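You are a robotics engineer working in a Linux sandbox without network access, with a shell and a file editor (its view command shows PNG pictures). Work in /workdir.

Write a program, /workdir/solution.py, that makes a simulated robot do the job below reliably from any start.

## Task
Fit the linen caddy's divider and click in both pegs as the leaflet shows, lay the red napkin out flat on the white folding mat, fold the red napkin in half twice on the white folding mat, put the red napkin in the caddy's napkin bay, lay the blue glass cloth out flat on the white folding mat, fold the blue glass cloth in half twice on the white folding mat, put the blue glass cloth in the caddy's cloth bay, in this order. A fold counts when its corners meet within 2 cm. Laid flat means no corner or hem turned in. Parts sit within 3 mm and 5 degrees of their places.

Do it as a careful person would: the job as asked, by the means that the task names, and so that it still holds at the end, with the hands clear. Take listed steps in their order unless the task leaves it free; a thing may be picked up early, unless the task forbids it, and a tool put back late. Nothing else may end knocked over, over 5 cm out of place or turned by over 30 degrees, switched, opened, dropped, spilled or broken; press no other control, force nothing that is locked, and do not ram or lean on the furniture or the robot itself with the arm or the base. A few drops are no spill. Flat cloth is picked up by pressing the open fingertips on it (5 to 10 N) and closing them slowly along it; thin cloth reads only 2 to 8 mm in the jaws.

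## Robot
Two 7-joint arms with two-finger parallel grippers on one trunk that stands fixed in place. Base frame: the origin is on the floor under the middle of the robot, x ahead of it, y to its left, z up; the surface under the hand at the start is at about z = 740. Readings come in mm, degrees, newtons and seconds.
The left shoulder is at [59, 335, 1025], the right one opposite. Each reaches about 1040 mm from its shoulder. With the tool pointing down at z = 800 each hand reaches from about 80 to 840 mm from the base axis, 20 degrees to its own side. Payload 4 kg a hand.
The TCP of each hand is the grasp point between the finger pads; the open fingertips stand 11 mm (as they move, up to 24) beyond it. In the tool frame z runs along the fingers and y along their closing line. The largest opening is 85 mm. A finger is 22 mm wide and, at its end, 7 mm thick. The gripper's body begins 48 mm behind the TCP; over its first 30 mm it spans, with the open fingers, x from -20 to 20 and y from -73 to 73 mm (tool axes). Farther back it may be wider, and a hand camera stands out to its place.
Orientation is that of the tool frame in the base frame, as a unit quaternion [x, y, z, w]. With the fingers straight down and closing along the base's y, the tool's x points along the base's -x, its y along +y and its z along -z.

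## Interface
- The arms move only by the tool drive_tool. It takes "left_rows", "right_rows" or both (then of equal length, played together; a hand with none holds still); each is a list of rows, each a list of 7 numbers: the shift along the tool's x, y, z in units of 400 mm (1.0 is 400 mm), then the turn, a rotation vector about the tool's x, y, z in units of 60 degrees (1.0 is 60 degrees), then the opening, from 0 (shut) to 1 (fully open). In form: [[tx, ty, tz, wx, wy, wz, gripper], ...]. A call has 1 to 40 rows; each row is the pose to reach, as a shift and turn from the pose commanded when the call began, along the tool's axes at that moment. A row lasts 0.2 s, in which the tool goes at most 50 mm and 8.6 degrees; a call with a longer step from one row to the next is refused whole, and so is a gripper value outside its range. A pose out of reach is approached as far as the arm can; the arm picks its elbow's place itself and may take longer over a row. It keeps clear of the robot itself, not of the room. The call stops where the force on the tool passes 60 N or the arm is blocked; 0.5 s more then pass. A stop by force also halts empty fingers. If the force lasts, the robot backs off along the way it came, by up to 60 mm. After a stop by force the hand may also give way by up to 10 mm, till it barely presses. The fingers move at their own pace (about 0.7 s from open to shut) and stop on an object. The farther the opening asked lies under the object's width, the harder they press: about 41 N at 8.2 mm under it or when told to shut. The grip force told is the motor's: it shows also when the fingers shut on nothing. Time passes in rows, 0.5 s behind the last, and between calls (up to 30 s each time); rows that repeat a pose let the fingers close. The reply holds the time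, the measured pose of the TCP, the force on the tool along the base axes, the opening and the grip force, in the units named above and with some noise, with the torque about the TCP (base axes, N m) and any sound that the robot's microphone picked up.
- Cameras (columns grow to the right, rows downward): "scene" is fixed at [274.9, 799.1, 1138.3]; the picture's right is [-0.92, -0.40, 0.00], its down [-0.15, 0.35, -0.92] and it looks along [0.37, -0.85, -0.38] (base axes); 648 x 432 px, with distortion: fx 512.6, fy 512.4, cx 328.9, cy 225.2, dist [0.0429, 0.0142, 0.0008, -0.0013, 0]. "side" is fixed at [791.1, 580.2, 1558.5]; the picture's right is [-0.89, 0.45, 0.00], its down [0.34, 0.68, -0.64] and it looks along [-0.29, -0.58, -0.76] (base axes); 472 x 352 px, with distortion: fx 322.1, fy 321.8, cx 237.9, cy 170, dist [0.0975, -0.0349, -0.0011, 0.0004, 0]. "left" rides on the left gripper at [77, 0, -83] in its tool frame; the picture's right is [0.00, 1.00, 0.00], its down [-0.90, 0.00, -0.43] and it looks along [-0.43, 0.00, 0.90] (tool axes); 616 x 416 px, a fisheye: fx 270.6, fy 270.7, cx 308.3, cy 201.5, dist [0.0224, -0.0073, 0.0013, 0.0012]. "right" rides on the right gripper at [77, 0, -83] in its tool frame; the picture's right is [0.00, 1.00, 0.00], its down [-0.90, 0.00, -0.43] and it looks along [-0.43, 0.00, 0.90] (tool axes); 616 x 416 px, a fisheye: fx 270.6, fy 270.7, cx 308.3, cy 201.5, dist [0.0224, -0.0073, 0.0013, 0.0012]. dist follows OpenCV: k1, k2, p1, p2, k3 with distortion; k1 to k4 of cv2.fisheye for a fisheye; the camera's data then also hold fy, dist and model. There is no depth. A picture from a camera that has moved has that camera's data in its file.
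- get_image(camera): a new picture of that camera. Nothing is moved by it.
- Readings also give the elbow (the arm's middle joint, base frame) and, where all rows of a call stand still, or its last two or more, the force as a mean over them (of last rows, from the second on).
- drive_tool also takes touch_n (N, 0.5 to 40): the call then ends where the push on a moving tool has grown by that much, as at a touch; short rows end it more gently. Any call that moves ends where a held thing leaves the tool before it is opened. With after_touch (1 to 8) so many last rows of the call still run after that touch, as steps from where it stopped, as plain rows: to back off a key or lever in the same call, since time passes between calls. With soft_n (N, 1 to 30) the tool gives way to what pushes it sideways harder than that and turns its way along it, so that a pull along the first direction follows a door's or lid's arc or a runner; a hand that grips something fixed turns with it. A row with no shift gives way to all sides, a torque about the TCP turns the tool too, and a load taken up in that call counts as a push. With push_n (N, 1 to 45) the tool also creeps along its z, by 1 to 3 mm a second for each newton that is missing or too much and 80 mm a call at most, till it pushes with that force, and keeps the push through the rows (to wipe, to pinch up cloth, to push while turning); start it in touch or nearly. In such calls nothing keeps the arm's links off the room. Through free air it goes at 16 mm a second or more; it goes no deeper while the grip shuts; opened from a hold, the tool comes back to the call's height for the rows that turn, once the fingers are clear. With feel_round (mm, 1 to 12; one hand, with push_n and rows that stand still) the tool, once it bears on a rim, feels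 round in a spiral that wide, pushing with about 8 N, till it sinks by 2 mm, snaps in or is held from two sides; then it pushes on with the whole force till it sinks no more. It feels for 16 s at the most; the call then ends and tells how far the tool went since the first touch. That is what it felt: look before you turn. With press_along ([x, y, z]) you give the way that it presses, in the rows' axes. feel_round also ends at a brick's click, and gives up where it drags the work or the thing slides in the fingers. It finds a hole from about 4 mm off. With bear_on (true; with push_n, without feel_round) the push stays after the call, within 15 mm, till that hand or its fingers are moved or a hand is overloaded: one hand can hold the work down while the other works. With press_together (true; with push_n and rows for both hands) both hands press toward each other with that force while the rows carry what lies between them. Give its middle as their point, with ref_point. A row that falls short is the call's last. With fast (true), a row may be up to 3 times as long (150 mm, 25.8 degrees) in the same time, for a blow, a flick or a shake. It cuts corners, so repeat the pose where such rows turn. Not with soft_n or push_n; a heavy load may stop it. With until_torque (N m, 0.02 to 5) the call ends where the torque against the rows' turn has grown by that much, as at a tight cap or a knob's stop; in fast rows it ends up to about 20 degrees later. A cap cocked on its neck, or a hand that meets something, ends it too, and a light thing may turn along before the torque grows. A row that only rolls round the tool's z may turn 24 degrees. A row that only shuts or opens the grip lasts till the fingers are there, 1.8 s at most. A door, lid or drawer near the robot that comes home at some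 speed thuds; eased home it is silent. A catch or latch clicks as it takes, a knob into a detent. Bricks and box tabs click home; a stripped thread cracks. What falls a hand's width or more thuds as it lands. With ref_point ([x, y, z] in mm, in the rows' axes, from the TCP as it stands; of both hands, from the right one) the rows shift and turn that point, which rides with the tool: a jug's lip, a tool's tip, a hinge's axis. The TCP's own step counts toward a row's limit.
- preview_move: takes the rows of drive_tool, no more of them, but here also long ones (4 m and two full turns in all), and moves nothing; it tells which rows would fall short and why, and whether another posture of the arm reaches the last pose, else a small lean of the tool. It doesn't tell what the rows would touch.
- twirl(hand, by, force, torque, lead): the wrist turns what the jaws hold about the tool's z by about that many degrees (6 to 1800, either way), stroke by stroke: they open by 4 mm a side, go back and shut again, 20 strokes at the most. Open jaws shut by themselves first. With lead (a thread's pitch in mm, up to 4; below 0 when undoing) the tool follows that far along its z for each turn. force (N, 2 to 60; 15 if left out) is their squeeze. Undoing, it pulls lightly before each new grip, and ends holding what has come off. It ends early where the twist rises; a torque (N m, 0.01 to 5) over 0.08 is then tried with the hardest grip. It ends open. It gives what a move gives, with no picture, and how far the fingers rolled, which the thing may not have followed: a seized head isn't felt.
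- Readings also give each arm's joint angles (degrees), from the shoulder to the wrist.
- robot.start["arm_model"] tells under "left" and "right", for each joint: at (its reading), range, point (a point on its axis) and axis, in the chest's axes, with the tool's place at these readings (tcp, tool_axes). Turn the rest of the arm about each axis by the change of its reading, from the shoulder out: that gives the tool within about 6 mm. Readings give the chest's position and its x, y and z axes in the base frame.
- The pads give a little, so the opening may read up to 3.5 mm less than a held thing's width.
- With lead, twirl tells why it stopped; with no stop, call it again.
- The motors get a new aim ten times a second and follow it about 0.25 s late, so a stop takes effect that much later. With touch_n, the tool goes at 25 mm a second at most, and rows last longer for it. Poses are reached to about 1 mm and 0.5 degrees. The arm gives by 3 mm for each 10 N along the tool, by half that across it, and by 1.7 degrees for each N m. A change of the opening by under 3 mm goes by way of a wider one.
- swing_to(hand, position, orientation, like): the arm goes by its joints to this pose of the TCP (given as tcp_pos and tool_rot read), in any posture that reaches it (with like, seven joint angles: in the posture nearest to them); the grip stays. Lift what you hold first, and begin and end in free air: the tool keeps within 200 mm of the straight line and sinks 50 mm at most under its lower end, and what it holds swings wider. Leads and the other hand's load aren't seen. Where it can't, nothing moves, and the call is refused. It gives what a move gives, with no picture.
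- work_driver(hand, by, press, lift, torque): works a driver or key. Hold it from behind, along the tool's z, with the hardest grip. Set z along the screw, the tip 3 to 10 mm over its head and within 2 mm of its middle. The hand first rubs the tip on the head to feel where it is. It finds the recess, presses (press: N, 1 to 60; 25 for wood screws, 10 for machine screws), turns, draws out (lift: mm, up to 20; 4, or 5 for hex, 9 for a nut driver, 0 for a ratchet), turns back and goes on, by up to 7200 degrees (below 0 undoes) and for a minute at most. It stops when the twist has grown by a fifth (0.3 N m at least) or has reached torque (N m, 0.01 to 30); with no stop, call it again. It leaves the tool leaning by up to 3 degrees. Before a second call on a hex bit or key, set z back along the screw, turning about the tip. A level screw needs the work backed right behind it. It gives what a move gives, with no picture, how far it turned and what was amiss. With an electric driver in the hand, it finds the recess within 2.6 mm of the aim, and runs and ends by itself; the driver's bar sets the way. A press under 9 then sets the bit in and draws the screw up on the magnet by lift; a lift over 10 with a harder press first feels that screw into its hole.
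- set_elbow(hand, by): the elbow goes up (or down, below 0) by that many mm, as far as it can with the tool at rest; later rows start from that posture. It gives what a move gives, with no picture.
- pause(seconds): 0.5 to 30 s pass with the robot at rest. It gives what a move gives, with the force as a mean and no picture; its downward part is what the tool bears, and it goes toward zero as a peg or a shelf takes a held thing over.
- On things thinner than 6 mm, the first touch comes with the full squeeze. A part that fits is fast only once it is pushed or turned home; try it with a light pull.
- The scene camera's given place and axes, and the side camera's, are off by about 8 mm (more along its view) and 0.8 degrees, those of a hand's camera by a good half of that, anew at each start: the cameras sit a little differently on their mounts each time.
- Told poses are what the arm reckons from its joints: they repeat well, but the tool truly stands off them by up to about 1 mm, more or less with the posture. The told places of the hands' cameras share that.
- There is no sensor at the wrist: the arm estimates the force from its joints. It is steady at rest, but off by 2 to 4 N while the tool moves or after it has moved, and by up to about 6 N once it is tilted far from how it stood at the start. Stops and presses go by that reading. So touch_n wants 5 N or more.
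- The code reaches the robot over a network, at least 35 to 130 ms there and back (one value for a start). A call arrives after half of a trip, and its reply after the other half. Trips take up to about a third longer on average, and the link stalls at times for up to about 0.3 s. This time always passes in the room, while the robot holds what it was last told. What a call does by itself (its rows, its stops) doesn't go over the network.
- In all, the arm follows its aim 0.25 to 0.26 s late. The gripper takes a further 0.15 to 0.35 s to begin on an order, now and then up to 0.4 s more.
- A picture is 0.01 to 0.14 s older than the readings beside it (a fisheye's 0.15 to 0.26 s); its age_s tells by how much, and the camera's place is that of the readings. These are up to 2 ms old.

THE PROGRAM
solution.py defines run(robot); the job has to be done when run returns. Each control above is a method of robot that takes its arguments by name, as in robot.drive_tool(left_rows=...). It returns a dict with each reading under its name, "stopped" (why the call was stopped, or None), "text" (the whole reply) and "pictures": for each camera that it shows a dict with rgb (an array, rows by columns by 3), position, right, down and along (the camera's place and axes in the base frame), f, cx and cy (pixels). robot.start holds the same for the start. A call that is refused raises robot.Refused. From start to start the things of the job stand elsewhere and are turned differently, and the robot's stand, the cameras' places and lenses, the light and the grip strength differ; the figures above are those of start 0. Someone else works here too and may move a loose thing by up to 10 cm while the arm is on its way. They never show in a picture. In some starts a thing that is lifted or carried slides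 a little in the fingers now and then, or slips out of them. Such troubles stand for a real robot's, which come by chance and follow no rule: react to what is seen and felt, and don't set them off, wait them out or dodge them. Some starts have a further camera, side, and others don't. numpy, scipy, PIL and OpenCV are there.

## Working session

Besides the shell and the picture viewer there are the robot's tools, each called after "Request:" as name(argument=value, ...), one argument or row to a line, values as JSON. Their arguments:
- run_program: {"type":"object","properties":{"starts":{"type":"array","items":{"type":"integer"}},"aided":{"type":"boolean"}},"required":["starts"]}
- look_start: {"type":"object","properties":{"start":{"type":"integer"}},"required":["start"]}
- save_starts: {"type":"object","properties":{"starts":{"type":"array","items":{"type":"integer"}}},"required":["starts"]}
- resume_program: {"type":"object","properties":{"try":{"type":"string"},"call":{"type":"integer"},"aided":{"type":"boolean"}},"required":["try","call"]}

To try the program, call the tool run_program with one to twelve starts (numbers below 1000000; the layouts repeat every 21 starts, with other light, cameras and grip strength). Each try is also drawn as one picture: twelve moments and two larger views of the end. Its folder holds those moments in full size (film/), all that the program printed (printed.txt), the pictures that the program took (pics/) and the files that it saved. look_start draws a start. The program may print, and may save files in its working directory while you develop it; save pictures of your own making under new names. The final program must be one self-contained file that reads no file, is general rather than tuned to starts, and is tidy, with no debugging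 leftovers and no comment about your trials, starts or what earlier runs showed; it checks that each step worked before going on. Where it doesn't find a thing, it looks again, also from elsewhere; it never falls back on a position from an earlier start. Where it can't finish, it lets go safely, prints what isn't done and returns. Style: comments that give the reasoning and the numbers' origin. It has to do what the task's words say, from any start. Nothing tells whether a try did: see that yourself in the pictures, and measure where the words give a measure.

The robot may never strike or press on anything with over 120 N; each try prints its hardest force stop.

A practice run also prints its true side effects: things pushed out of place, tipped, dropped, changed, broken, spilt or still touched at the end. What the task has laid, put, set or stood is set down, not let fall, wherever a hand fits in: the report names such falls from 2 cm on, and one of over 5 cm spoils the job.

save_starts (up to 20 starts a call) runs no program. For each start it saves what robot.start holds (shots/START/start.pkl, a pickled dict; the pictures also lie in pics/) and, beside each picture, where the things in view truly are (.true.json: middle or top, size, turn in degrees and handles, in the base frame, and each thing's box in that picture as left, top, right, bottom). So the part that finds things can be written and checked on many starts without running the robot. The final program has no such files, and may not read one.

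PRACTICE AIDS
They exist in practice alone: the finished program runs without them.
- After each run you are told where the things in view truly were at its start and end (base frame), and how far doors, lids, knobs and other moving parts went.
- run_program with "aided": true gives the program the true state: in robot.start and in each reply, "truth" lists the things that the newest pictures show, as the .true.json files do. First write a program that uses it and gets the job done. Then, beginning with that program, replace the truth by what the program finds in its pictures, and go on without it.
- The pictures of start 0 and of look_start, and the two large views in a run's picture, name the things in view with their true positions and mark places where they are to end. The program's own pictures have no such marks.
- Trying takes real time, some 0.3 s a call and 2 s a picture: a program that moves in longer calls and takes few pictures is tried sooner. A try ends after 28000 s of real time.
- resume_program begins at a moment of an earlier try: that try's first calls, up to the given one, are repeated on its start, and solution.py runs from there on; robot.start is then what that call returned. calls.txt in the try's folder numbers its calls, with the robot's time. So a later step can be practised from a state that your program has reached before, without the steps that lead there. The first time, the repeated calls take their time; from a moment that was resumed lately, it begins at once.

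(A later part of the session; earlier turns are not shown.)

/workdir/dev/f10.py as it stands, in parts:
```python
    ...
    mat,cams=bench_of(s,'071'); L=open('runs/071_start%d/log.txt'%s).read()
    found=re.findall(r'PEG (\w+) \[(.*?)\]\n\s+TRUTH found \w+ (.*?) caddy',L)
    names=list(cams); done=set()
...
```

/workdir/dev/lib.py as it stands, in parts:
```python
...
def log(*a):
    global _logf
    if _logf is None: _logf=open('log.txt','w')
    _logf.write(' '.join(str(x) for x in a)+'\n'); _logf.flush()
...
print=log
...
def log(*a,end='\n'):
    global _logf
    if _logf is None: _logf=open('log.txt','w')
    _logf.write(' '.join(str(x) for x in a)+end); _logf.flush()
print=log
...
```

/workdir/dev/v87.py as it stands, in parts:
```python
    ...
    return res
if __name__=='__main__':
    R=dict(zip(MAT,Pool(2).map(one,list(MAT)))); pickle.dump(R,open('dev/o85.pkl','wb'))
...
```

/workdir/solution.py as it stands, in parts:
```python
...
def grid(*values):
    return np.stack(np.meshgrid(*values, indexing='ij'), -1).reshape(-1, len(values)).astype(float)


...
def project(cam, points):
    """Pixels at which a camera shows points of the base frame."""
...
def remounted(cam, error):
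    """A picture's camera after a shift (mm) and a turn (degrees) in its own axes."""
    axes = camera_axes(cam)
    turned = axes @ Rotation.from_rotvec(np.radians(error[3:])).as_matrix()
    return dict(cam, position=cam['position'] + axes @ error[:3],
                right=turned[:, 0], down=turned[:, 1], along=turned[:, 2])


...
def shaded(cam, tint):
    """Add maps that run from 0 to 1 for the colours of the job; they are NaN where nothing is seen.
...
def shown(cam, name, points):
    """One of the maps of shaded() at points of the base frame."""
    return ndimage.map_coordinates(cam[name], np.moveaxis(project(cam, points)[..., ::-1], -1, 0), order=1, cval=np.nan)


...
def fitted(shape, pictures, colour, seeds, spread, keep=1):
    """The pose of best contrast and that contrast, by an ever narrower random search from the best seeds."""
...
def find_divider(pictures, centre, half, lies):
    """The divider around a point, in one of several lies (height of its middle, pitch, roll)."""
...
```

View /workdir/runs/086_start5583/pics/000_scene.png

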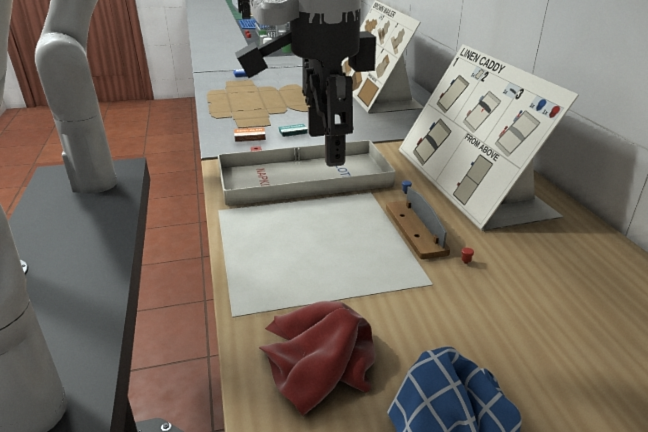

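View /workdir/runs/086_start5583/pics/024_right.png

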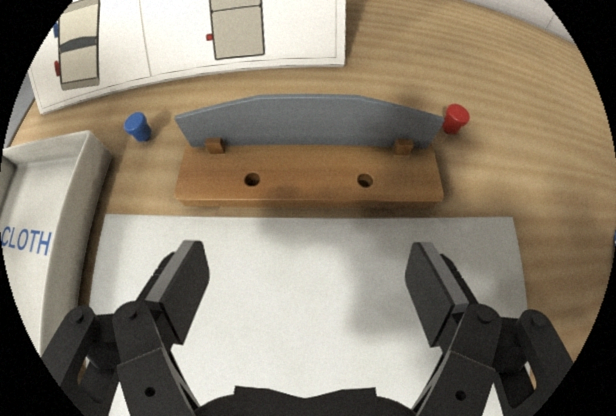

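```bash
cd /workdir; grep -n "grey" solution.py | head -20; grep -n "^class Camera" -A110 solution.py | grep -n -i -B3 -A30 "grey" | head -90; ls dev | head -60
```

```text
608:    grey = np.minimum(dull, cv2.GaussianBlur(b - r, (0, 0), 1) / 0.06)
613:            'grey': np.where(by_wood, np.minimum(dull, cv2.dilate(grey, np.ones((7, 7)))), grey)}
832:        grey = np.array([shown(cam, 'grey', places[:, None] + ring) for cam in pictures]) > 0.5
834:        places = places[grey[..., 0].any(0) & (grey[..., 1:].mean(2).max(0) < 0.3)]
841:    pose, score = fitted(DIVIDER_SHAPE, pictures, 'grey', seeds, spread, keep=5)
1522:            pose, score = fitted(DIVIDER_SHAPE, from_two_sides(bench, pose[:3], 190, 70), 'grey', [pose], (3, 3, 3, 2, 2, 6))
1550:    _, score = fitted(DIVIDER_SHAPE, [bench.eyes.look(hand)], 'grey', [pose], (3, 0, 0, 1, 0, 0))
1643:    pose, score = fitted(DIVIDER_SHAPE, [cam], 'grey', [seat], (3, 0, 0, 2, 0, 0))
__pycache__
_e.py
base.py
c1.py
cal.py
col.py
crop.py
crops.py
cu.py
cu2.py
cu3.py
cv.py
devhead.py
e1.py
e10.py
e11.py
e12.py
e13.py
e14.py
e15.py
e16.py
e17.py
e18.py
e19.py
e2.py
e20.py
e21.py
e22.py
e23.py
e24.py
e25.py
e26.py
e27.py
e28.py
e29.py
e3.py
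e30.py
e31.py
e32.py
e33.py
e34.py
e35.py
e36.py
e37.py
e38.py
e39.py
e4.py
e40.py
e41.py
e42.py
e43.py
e44.py
e45.py
e46.py
e47.py
e48.py
e49.py
e5.py
e50.py
e51.py
```

```bash
cd /workdir; sed -n 575,660p solution.py; grep -n "^def fitted" -B45 -A28 solution.py | head -120
```

```text
            pairs.append((one, project(one, here[[m.queryIdx for m in matches]]),
                          other, project(other, there[[m.trainIdx for m in matches]])))

    def misses(error):
        """By how many pixels each pair of rays fails to meet."""
        out = [np.zeros(0)]
        for one, here, other, there in pairs:
            one, other = remounted(one, error), remounted(other, error)
            a, b, base = rays(one, here), rays(other, there), unit(other['position'] - one['position'])
            out.append(one['f'] * np.cross(a, b) @ base / np.sqrt((np.cross(base, a) ** 2 + np.cross(base, b) ** 2).sum(1)))
        return np.concatenate(out)

    usual = np.array([4, 4, 7, 0.4, 0.4, 0.4])  # the description's figures for a hand camera
    error = np.zeros(6)
    for limit in (10, 4, 2, 1.2):
        good = np.abs(misses(error)) < limit
        error = optimize.least_squares(lambda e: np.r_[misses(e)[good] / 0.4, e / usual], error, loss='soft_l1').x
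    return error


def shaded(cam, tint):
    """Add maps that run from 0 to 1 for the colours of the job; they are NaN where nothing is seen.

    They rest on colour ratios, which shadows leave alone. Against the mat's white, log(r/g) and
    log(b/g) are about (0.17, -0.25) for wood, (0.8, 0) for the red things and (-0.4, 0.4) for the
    blue ones. The divider is (-0.03, 0.05) and half as bright as the mat, the caddy's walls (0.03, -0.07)."""
    rgb = cv2.GaussianBlur(cam['rgb'].astype(np.float32), (0, 0), 0.7) / tint + 6
    r, b = np.log(rgb[..., 0] / rgb[..., 1]), np.log(rgb[..., 2] / rgb[..., 1])
    light = rgb.max(2)
    neutral = np.clip(1.3 - np.hypot(r, b) / 0.2, 0, 1)
    sample = (cam['free'] > 0) & (neutral > 0.8) & (cam['rgb'].max(2) < 245)
    light /= max(np.percentile(light[sample], 80) if sample.any() else 0, np.median(light[cam['free'] > 0]))
    dull = np.minimum.reduce([neutral, (0.8 - light) / 0.2, (light - 0.1) / 0.1])
    grey = np.minimum(dull, cv2.GaussianBlur(b - r, (0, 0), 1) / 0.06)
    # Within 3 pixels of wood the divider's faint tint is drowned, so there it is taken from farther in.
    by_wood = cv2.dilate(r - b, np.ones((7, 7))) > 0.22
    maps = {'red': (r + np.minimum(b, 0)) / 0.45, 'blue': np.minimum(2 * b, b - r) / 0.45, 'light': light / 2,
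            'white': np.minimum(neutral, (light - 0.3) / 0.25),
            'grey': np.where(by_wood, np.minimum(dull, cv2.dilate(grey, np.ones((7, 7)))), grey)}
    return dict(cam, **{name: np.where(cam['free'] > 0, np.clip(values, 0, 1), np.nan).astype(np.float32)
                        for name, values in maps.items()})


def shown(cam, name, points):
    """One of the maps of shaded() at points of the base frame."""
    return ndimage.map_coordinates(cam[name], np.moveaxis(project(cam, points)[..., ::-1], -1, 0), order=1, cval=np.nan)


class Eyes:
    """The hand cameras, corrected for how they sit on their mounts and for their colour casts."""

    def __init__(self, bot):
        self.bot = bot
        self.error = {h: np.zeros(6) for h in HANDS}
        self.tint = {h: np.ones(3, np.float32) for h in HANDS}
        self.album = {h: [self.noted(h, bot.state['pictures'][h])] if h in bot.state['pictures'] else [] for h in HANDS}

    def noted(self, hand, cam):
        cam = {key: np.array(value) if isinstance(value, list) else value for key, value in cam.items()}
        return dict(cam, hand=hand, gripper=(self.bot.place(hand), self.bot.axes(hand), self.bot.opening(hand)))

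    def masked(self, cam):
        return dict(cam, free=free_pixels(remounted(cam, self.error[cam['hand']]), *cam['gripper']))

    def corrected(self, cam):
        return shaded(remounted(self.masked(cam), self.error[cam['hand']]), self.tint[cam['hand']])

    def learn_mount(self, hand, centre):
        self.error[hand] = mount_error([self.masked(cam) for cam in self.album[hand]], centre)

    def learn_tint(self, hand, mat):
        """The mat is white, so its colour in the pictures is the camera's cast."""
        points = mat + grid(np.arange(-120, 121, 12), np.arange(-120, 121, 12), 0)
        colours = []
        for cam in map(self.corrected, self.album[hand]):
            columns, rows = project(cam, points[shown(cam, 'white', points) > 0.3]).astype(int).T
            colours.append(cam['rgb'][rows, columns])
        colours = np.concatenate(colours)
        if len(colours) > 50:
            tint = np.median(colours / colours.mean(1, keepdims=True), 0)
            self.tint[hand] = tint.astype(np.float32)

    def look(self, hand, learn=None):
        """A new picture. With `learn` (the place looked at) it also serves to refine the mount."""
        cam = self.noted(hand, self.bot.picture(hand))
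        if learn is not None and len(self.album[hand]) < 8:
691-
692-
693-def slab(outline, thickness, spacing):
694-    """A flat shape in its x-z plane, as a function from eye points to its silhouette and outward ways."""
695-    corners = np.insert(np.array(outline, float), 1, 0, axis=1)
696-    edges = np.roll(corners, -1, 0) - corners
697-    counts = np.ceil(np.linalg.norm(edges, axis=1) / spacing).astype(int)
698-    points = np.concatenate([c + e * (np.arange(n)[:, None] + 0.5) / n for c, e, n in zip(corners, edges, counts)])
699-    along = np.repeat(unit(edges), counts, 0)
700-    normal = np.array([0.0, 1.0, 0.0])
701-
702-    def silhouette(eyes):
703-        outward = unit(np.cross(along, eyes[:, None] - points)) * -np.sign(eyes[:, None, 1:2])
704-        return points + np.sign(outward[..., 1:2]) * normal * thickness / 2, outward
705-    return silhouette
706-
707-
708-def peg_silhouette(eyes):
709-    """Like a slab's function: the peg's outermost point for each of 20 ways across the line of sight."""
710-    side = unit(np.cross(eyes, UP + 1e-6))[:, None]
711-    angles = (np.arange(20)[:, None] + 0.5) * np.pi / 10
712-    outward = np.cos(angles) * side + np.sin(angles) * np.cross(unit(eyes)[:, None], side)
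713-    level = outward * [1, 1, 0]
714-    circle = PEG_CIRCLES[(np.stack([outward[..., 2], np.linalg.norm(level, axis=2)], -1) @ PEG_CIRCLES.T).argmax(2)]
715-    return circle[..., :1] * UP + circle[..., 1:] * unit(level), outward
716-
717-
718-MAT_SHAPE = slab(MAT_HALF * [(-1, -1), (1, -1), (1, 1), (-1, 1)], 0, 30)
719-DIVIDER_SHAPE = slab(DIVIDER_OUTLINE, 4, 12)
720-
721-
722-def contrast(shape, pictures, colour, poses, gap):
723-    """For each pose, how much more of a colour lies `gap` mm inside the silhouette than outside it."""
724-    poses = np.atleast_2d(poses)
725-    axes, steps = pose_axes(poses), []
726-    for cam in pictures:
727-        points, outward = shape(np.einsum('hij,hi->hj', axes, cam['position'] - poses[:, :3]))
728-        inner, outer = (shown(cam, colour, poses[:, None, :3] + (points + s * outward) @ axes.transpose(0, 2, 1))
729-                        for s in (-gap, gap))
730-        steps.append(inner - outer)
731-    steps = np.concatenate(steps, 1)
732-    # A silhouette that is mostly hidden or out of view must not pass as a good one.
733-    return np.nansum(steps, 1) / np.maximum(np.isfinite(steps).sum(1), 0.7 * steps.shape[1] / len(pictures) ** 0.5)
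734-
735-
736:def fitted(shape, pictures, colour, seeds, spread, keep=1):
737-    """The pose of best contrast and that contrast, by an ever narrower random search from the best seeds."""
738-    seeds, rng, fits = np.array(seeds, float), np.random.default_rng(0), []
739-    scores = np.concatenate([contrast(shape, pictures, colour, part, 6)
740-                             for part in np.array_split(seeds, len(seeds) // 4000 + 1)])
741-    for pose in seeds[np.argsort(-scores)[:keep]]:
742-        width = np.array(spread, float)
743-        for gap in np.geomspace(6, 1.5, 12):
744-            trials = pose + width * rng.standard_normal((160, 6))
745-            best = trials[np.argsort(-contrast(shape, pictures, colour, trials, gap))[:16]]
746-            pose, width = best.mean(0), 0.65 * best.std(0) + 0.35 * width
747-        fits.append((pose, contrast(shape, pictures, colour, pose, 2.5)[0]))
748-    return max(fits, key=lambda fit: fit[1])
749-
750-
751-def find_mat(pictures):
752-    seeds = grid(np.arange(300, 760, 10), np.arange(-350, 200, 10), MAT_TOP, np.arange(-24, 25, 6), 0, 90)
753-    pose, score = fitted(MAT_SHAPE, pictures, 'white', seeds, (6, 6, 0, 3, 0, 0), keep=3)
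754-    return pose if score > 0.3 else None
755-
756-
757-def spots(cam, colour, centre, half, z, radius, hollow):
758-    """Places where a round patch of a colour (`hollow`: one with a dark hole) shows on a level, best first."""
759-    places = TopView(cam, centre, half, z, 1.0).grid
760-    values, light = np.nan_to_num(shown(cam, colour, places)), np.nan_to_num(shown(cam, 'light', places))
761-
762-    def ring(image, inner, outer):
763-        distance = np.hypot(*np.indices((51, 51)) - 25)
764-        weights = (np.clip(outer - distance + 0.5, 0, 1) - np.clip(inner - distance + 0.5, 0, 1) * (inner > 0)).astype(np.float32)
```

```bash
cd /workdir; cat > dev/q1.py <<'E'
import sys, json, numpy as np, cv2
sys.path.insert(0,'.')
import solution as S
from PIL import Image
p='runs/086_start5583/pics/024_right'
cam=json.load(open(p+'.json')); print({k:v for k,v in cam.items() if k!='rgb'})
rgb=np.array(Image.open(p+'.png').convert('RGB'))
f=rgb.astype(float)
for n,(x0,x1,y0,y1) in dict(div=(230,380,105,135),mat=(230,330,300,360),matshade=(370,400,260,330),wood=(450,500,160,200)).items():
    m=f[y0:y1,x0:x1].reshape(-1,3).mean(0); print(n,m.round(1),np.log((m[0]+6)/(m[1]+6)).round(3),np.log((m[2]+6)/(m[1]+6)).round(3))
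E
timeout 30 python3 dev/q1.py; grep -n "tint" runs/086_start5583/log.txt | head -3; sed -n 660,690p solution.py; sed -n 900,925p solution.py
```

```text
{'position': [604.3, -34.3, 932.0], 'right': [-0.0003, -1.0, 0.0015], 'down': [-0.9173, -0.0004, -0.3982], 'along': [0.3982, -0.0015, -0.9172], 'f': 270.6, 'cx': 308.3, 'cy': 201.5, 'fy': 270.7, 'dist': [0.0224, -0.0073, 0.0013, 0.0012], 'model': 'fisheye', 'age_s': 0.218}
div [102.5 103.6 102.1] -0.01 -0.014
mat [232.2 230.9 221.2] 0.006 -0.042
matshade [162.3 160.2 151.3] 0.012 -0.055
wood [157.3 132.5  96.5] 0.165 -0.301
        if learn is not None and len(self.album[hand]) < 8:
            self.album[hand].append(cam)
            self.learn_mount(hand, learn)
        return self.corrected(cam)

    def view(self, hand, target, height, yaws=None, back=0.0, learn=False):
        """Go where the target can be seen, and look. Two rows of rest outlast the picture's age."""
        self.bot.travel({hand: self.bot.viewing(hand, target, height, yaws, back)}, rest=2)
        return self.look(hand, target if learn else None)


# ---------------------------------------------------------------- finding rigid things
# A pose is (x, y, z, yaw, pitch, roll). All sizes were measured on the things themselves.

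MAT_TOP = TABLE + 2
MAT_HALF = np.array([172.0, 175.0])
CADDY_FLOOR, CADDY_RIM = TABLE + 4, TABLE + 40
SOCKET_ALONG, SOCKET_ASIDE = 100.0, 110.7  # from the middle of the divider's slot
BAY_ALONG, BAY_HALF = 98.0, 92.0
HOLDER_TOP = TABLE + 14
DIVIDER_OUTLINE = [(-94, -25), (94, -25), (94, 11), (30, 25), (-30, 25), (-94, 11)]
PEG_CIRCLES = np.array([(14, 11), (9, 11), (-6, 9), (-14, 4)], float)  # height and radius: cap, body, stem
ON_HOLDER = [(HOLDER_TOP + 25, 0, 0)]
# Dropped, the divider lies flat or stands, either of them with an end on a wall, or it leans on a wall with its side.
ANY_LIE = [(MAT_TOP + 2, 0, 90), (CADDY_RIM + 2, 0, 90), (TABLE + 25, (-13, 13), 90), (TABLE + 22, 0, (45, 135)),
           (MAT_TOP + 25, 0, 0), (CADDY_RIM + 25, 0, 0), (CADDY_RIM + 11, (-15, 15), 0)]
PEG_LYING = 82.0  # on the rims of its cap and body a peg lies 8 degrees off level


def pose_axes(poses):
    return Rotation.from_euler('ZYX', np.asarray(poses)[..., 3:], degrees=True).as_matrix()
        for yaw, lean in ((80, 40), (-80, 40), (0, 15)):
            bot.go({h: [(posts[h], tool(yaw, lean), bot.FULL)] for h in HANDS}, rest=2)
            for hand in HANDS:
                eyes.album[hand].append(eyes.noted(hand, bot.picture(hand)))
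        for hand in HANDS:
            eyes.learn_mount(hand, posts[hand])
        taken = eyes.album['left'][-3:] + eyes.album['right'][-3:]
        mat = find_mat([eyes.corrected(cam) for cam in taken[1:4] + taken[5:]])
        if mat is None:
            raise Setback('the mat is not to be seen')
        self.mat, self.mat_axes = mat[:3], turn(UP, mat[3])
        for hand in HANDS:
            eyes.learn_tint(hand, self.mat)
        self.overview = [eyes.corrected(cam) for cam in taken]
        self.caddy = find_caddy(self.overview, self.mat + [0, 200, 0], 450)
        if self.caddy is None:
            self.search_caddy()

    def alone(self, hand):
        """Park the other hand."""
        other = HANDS[hand == 'left']
        if np.linalg.norm(self.bot.place(other) - self.bot.parked(other)[0]) > 20:
            self.bot.travel({other: self.bot.parked(other)})

    def search_caddy(self, hand='left'):
        self.alone(hand)
```

```bash
cd /workdir; cat > dev/q2.py <<'E'
import sys, json, numpy as np, cv2
sys.path.insert(0,'.')
import solution as S
from PIL import Image
def load(p):
    cam={k:(np.array(v) if isinstance(v,list) else v) for k,v in json.load(open(p+'.json')).items()}
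    cam['rgb']=np.array(Image.open(p+'.png').convert('RGB'))
    free=(cv2.GaussianBlur(cam['rgb'].max(2),(0,0),2)>45).astype(np.uint8)
    cam['free']=free
    return cam
d='runs/086_start5583/pics/'
mat=np.array([495.3,-35,742]); pts=mat+S.grid(np.arange(-120,121,12),np.arange(-120,121,12),0)
allc=[]
for n in ('000_right','009_right','013_right','016_right','024_right'):
    cam=S.shaded(load(d+n),np.ones(3,np.float32))
    c,r=S.project(cam,pts[S.shown(cam,'white',pts)>0.3]).astype(int).T
    col=cam['rgb'][r,c].astype(float)
    if len(col):
        print(n,len(col),np.median(col,0),np.median(col/col.mean(1,keepdims=True),0).round(3), np.percentile(col.max(1),[10,50,90]))
        if n!='024_right': allc.append(col)
col=np.concatenate(allc); t=np.median(col/col.mean(1,keepdims=True),0); print(t)
cam=S.remounted(load(d+'024_right'),np.array([0.5,5.3,11.3,-0.2,-0.1,-0.3]))
for warm in (0,0.02,0.04,0.06):
    tt=(t*np.exp(warm*np.array([0.5,0,-0.5]))).astype(np.float32)
    c=S.shaded(cam,tt)
    pose,score=S.fitted(S.DIVIDER_SHAPE,[c],'grey',[[723.5,-35.5,779,90.3,0,0]],(5,5,0,4,0,0))
    print(warm,np.nanmean(c['grey'][105:135,230:380]).round(2),pose.round(1),round(score,2), S.find_divider([c],np.array([723.,-35,742]),150,S.ON_HOLDER))
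E
timeout 50 python3 dev/q2.py; grep -n "def locate_divider" src/*.py; grep -n "def learn_tint" src/*.py
```

```text
000_right 441 [255. 255. 254.] [1. 1. 1.] [253. 255. 255.]
009_right 441 [254. 254. 252.] [1.003 1.003 0.996] [213. 255. 255.]
013_right 210 [255. 255. 252.] [1.001 1.003 0.996] [252. 255. 255.]
016_right 433 [250. 249. 239.] [1.015 1.011 0.973] [242. 250. 255.]
024_right 97 [230. 229. 219.] [1.019 1.012 0.968] [161.4 231.  238. ]
[1.00393701 1.00393701 0.9934297 ]
0 0.12 [724.4 -33.5 779.   90.6   0.    0. ] 0.21 None
0.02 0.41 [724.5 -33.8 779.   90.5   0.    0. ] 0.4 [724.25793597 -33.63102516 779.          90.28936478   0.
   0.        ]
0.04 0.72 [724.5 -34.2 779.   90.4   0.    0. ] 0.59 [723.8994337  -34.97441241 779.          90.14511715   0.
   0.        ]
0.06 0.96 [724.1 -34.3 779.   90.1   0.    0. ] 0.76 [724.05800709 -34.93948536 779.          90.08709595   0.
   0.        ]
src/79_parts.py:99:def locate_divider(bench):
src/30_eyes.py:145:    def learn_tint(self, hand, mat):
```

```bash
cd /workdir; cp solution.py dev/sol_pre_tint.py; python3 - <<'E'
p='src/30_eyes.py'; s=open(p).read()
old="        colours = np.concatenate(colours)\n        if len(colours) > 50:\n"
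assert s.count(old)==1
s=s.replace(old,"        colours = np.concatenate(colours)\n        # Where the mat is burnt out (255 in each channel) it hides the cast.\n        colours = colours[colours.max(1) < 248]\n        if len(colours) > 50:\n")
open(p,'w').write(s)
E
cat > dev/q3.py <<'E'
import sys, json, glob, re, os, numpy as np, cv2
sys.path.insert(0,'.')
import solution as S
from PIL import Image
from multiprocessing import Pool
def load(p):
    cam={k:(np.array(v) if isinstance(v,list) else v) for k,v in json.load(open(p+'.json')).items()}
    cam['rgb']=np.array(Image.open(p+'.png').convert('RGB'))
    cam['free']=(cv2.GaussianBlur(cam['rgb'].max(2),(0,0),2)>45).astype(np.uint8)
    return cam
def nums(l): return np.array([float(x) for x in re.search(r'\[(.*?)\]',l).group(1).split()])
def one(d):
  try:
    L=open(d+'/log.txt').read().splitlines()
    mat=nums([l for l in L if l.startswith('mat [')][0])[:3]; pts=mat+S.grid(np.arange(-120,121,12),np.arange(-120,121,12),0)
    out=d[-9:]
    for hand in ('left','right'):
        err=nums([l for l in L if l.startswith('mount '+hand)][0])
        ps=sorted(glob.glob(d+'/pics/*_%s.png'%hand))[:5]; allc=[]
        for p in ps[:4]:
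            cam=S.shaded(S.remounted(load(p[:-4]),err),np.ones(3,np.float32))
            c,r=S.project(cam,pts[S.shown(cam,'white',pts)>0.3]).astype(int).T
            allc.append(cam['rgb'][r,c])
        col=np.concatenate(allc); un=col[col.max(1)<248]
        ts=[np.median(x/x.mean(1,keepdims=True),0) if len(x)>50 else np.ones(3) for x in (col,un)]
        out+=' | %s n %d/%d r-b %.3f>%.3f'%(hand,len(un),len(col),*[np.log(t[0]/t[2]) for t in ts])
    dv=nums([l for l in L if l.startswith('divider [')][0]); cam=S.remounted(load(ps[4][:-4]),err)
    return out+' score %.2f>%.2f'%tuple(S.fitted(S.DIVIDER_SHAPE,[S.shaded(cam,t.astype(np.float32))],'grey',[dv],(5,5,0,4,0,0))[1] for t in ts)
  except Exception as e: return d+' '+repr(e)
if __name__=='__main__':
    ds=sorted(glob.glob('runs/08[2346]_start*'))[-36:]
    for d in ds: print(one(d),flush=True)
E
timeout 45 python3 dev/q3.py
```

```text
start4053 | left n 1394/1394 r-b 0.090>0.090 | right n 993/1452 r-b 0.111>0.118 score 0.49>0.56
start4075 | left n 1221/1221 r-b nan>nan | right n 1534/1534 r-b 0.115>0.115 score 0.71>0.71
start4098 | left n 1338/1338 r-b 0.032>0.032 | right n 1473/1473 r-b -0.037>-0.037 score 0.86>0.86
start4120 | left n 1240/1240 r-b nan>nan | right n 1674/1674 r-b 0.084>0.084 score 0.48>0.48
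start4142 | left n 1316/1316 r-b 0.138>0.138 | right n 1685/1685 r-b 0.088>0.088 score 0.78>0.78
start4166 | left n 1342/1342 r-b -0.048>-0.048 | right n 1417/1539 r-b -0.121>-0.121 score 0.92>0.92
start4189 | left n 1371/1371 r-b 0.063>0.063 | right n 1478/1478 r-b 0.007>0.007 score 0.86>0.86
start4211 | left n 1447/1447 r-b 0.010>0.010 | right n 1478/1478 r-b 0.000>0.000 score 0.94>0.94
start4234 | left n 1310/1310 r-b 0.050>0.050 | right n 1637/1637 r-b 0.035>0.035 score 0.85>0.85
start4256 | left n 1442/1442 r-b 0.044>0.044 | right n 1430/1430 r-b 0.080>0.080 score 0.79>0.79
start4279 | left n 1432/1432 r-b 0.093>0.093 | right n 1355/1355 r-b 0.144>0.144 score 0.66>0.66
start4301 | left n 1274/1274 r-b 0.074>0.074 | right n 1589/1589 r-b 0.061>0.061 score 0.71>0.71
start4307 | left n 1375/1375 r-b 0.094>0.094 | right n 1338/1498 r-b 0.068>0.069 score 0.66>0.66
start4333 | left n 1313/1355 r-b 0.115>0.116 | right n 925/1397 r-b 0.120>0.127 score 0.42>0.48
start4356 | left n 1382/1382 r-b -0.065>-0.065 | right n 1360/1413 r-b -0.020>-0.020 score 0.88>0.88
start4380 | left n 1310/1310 r-b -0.016>-0.016 | right n 1494/1494 r-b -0.042>-0.042 score 0.90>0.90
start4404 | left n 1382/1382 r-b 0.074>0.074 | right n 1495/1541 r-b 0.073>0.074 score 0.80>0.81
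start4428 | left n 1384/1384 r-b 0.071>0.071 | right n 1493/1493 r-b -0.038>-0.038 score 0.84>0.84
start4450 | left n 1318/1318 r-b 0.020>0.020 | right n 1580/1580 r-b -0.025>-0.025 score 0.88>0.88
start4472 | left n 1326/1326 r-b 0.099>0.099 | right n 1638/1638 r-b 0.140>0.140 score 0.59>0.59
start4479 | left n 1431/1431 r-b 0.067>0.067 | right n 1481/1506 r-b 0.078>0.078 score 0.79>0.79
start4502 | left n 1376/1376 r-b 0.067>0.067 | right n 1544/1544 r-b 0.013>0.013 score 0.81>0.81
start4529 | left n 1449/1449 r-b 0.028>0.028 | right n 1271/1439 r-b 0.030>0.031 score 0.82>0.82
start4553 | left n 1275/1275 r-b 0.077>0.077 | right n 985/1600 r-b -0.013>-0.011 score 0.88>0.88
start5472 | left n 1229/1229 r-b 0.018>0.018 | right n 1574/1574 r-b 0.063>0.063 score 0.91>0.91
start5494 | left n 1296/1296 r-b 0.021>0.021 | right n 1541/1581 r-b 0.011>0.012 score 0.86>0.86
start5516 | left n 1358/1370 r-b 0.070>0.070 | right n 1412/1462 r-b 0.111>0.112 score 0.75>0.75
start5540 | left n 1300/1300 r-b -0.020>-0.020 | right n 1630/1630 r-b -0.010>-0.010 score 0.87>0.87
start5560 | left n 1517/1517 r-b -0.049>-0.049 | right n 1417/1417 r-b -0.036>-0.036 score 0.88>0.88
start5583 | left n 615/1471 r-b 0.121>0.126 | right n 302/1523 r-b 0.011>0.058 score 0.21>0.65
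start5605 | left n 1220/1220 r-b nan>nan | right n 1540/1540 r-b 0.013>0.013 score 0.88>0.88
start5617 | left n 1362/1362 r-b 0.019>0.019 | right n 1518/1518 r-b -0.007>-0.007 score 0.85>0.85
start5648 | left n 1154/1154 r-b nan>nan | right n 1737/1737 r-b 0.033>0.033 score 0.76>0.76
start5650 | left n 1295/1295 r-b 0.077>0.077 | right n 1104/1506 r-b 0.075>0.077 score 0.77>0.79
start6097 | left n 1380/1380 r-b 0.058>0.058 | right n 1434/1434 r-b 0.026>0.026 score 0.86>0.86
start6119 | left n 1129/1336 r-b -0.050>-0.050 | right n 1518/1522 r-b 0.026>0.026 score 0.81>0.81
/workdir/dev/q3.py:25: RuntimeWarning: invalid value encountered in divide
  ts=[np.median(x/x.mean(1,keepdims=True),0) if len(x)>50 else np.ones(3) for x in (col,un)]
```

```bash
cd /workdir; python3 dev/final.py; cp dev/final_out.py solution.py; python3 -m py_compile solution.py && python3 -c "
import solution, numpy as np
print(callable(solution.run), np.zeros((0,3),np.uint8).max(1).shape)"; diff dev/sol_pre_tint.py solution.py; grep -c "truth\|#DEV" solution.py
```

```text
unused globals ['run']
stored never read set()
2525 lines
really unused globals []
True (0,)
652a653,654
>         # Where the mat is burnt out (255 in each channel) it hides the cast.
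>         colours = colours[colours.max(1) < 248]
0
```

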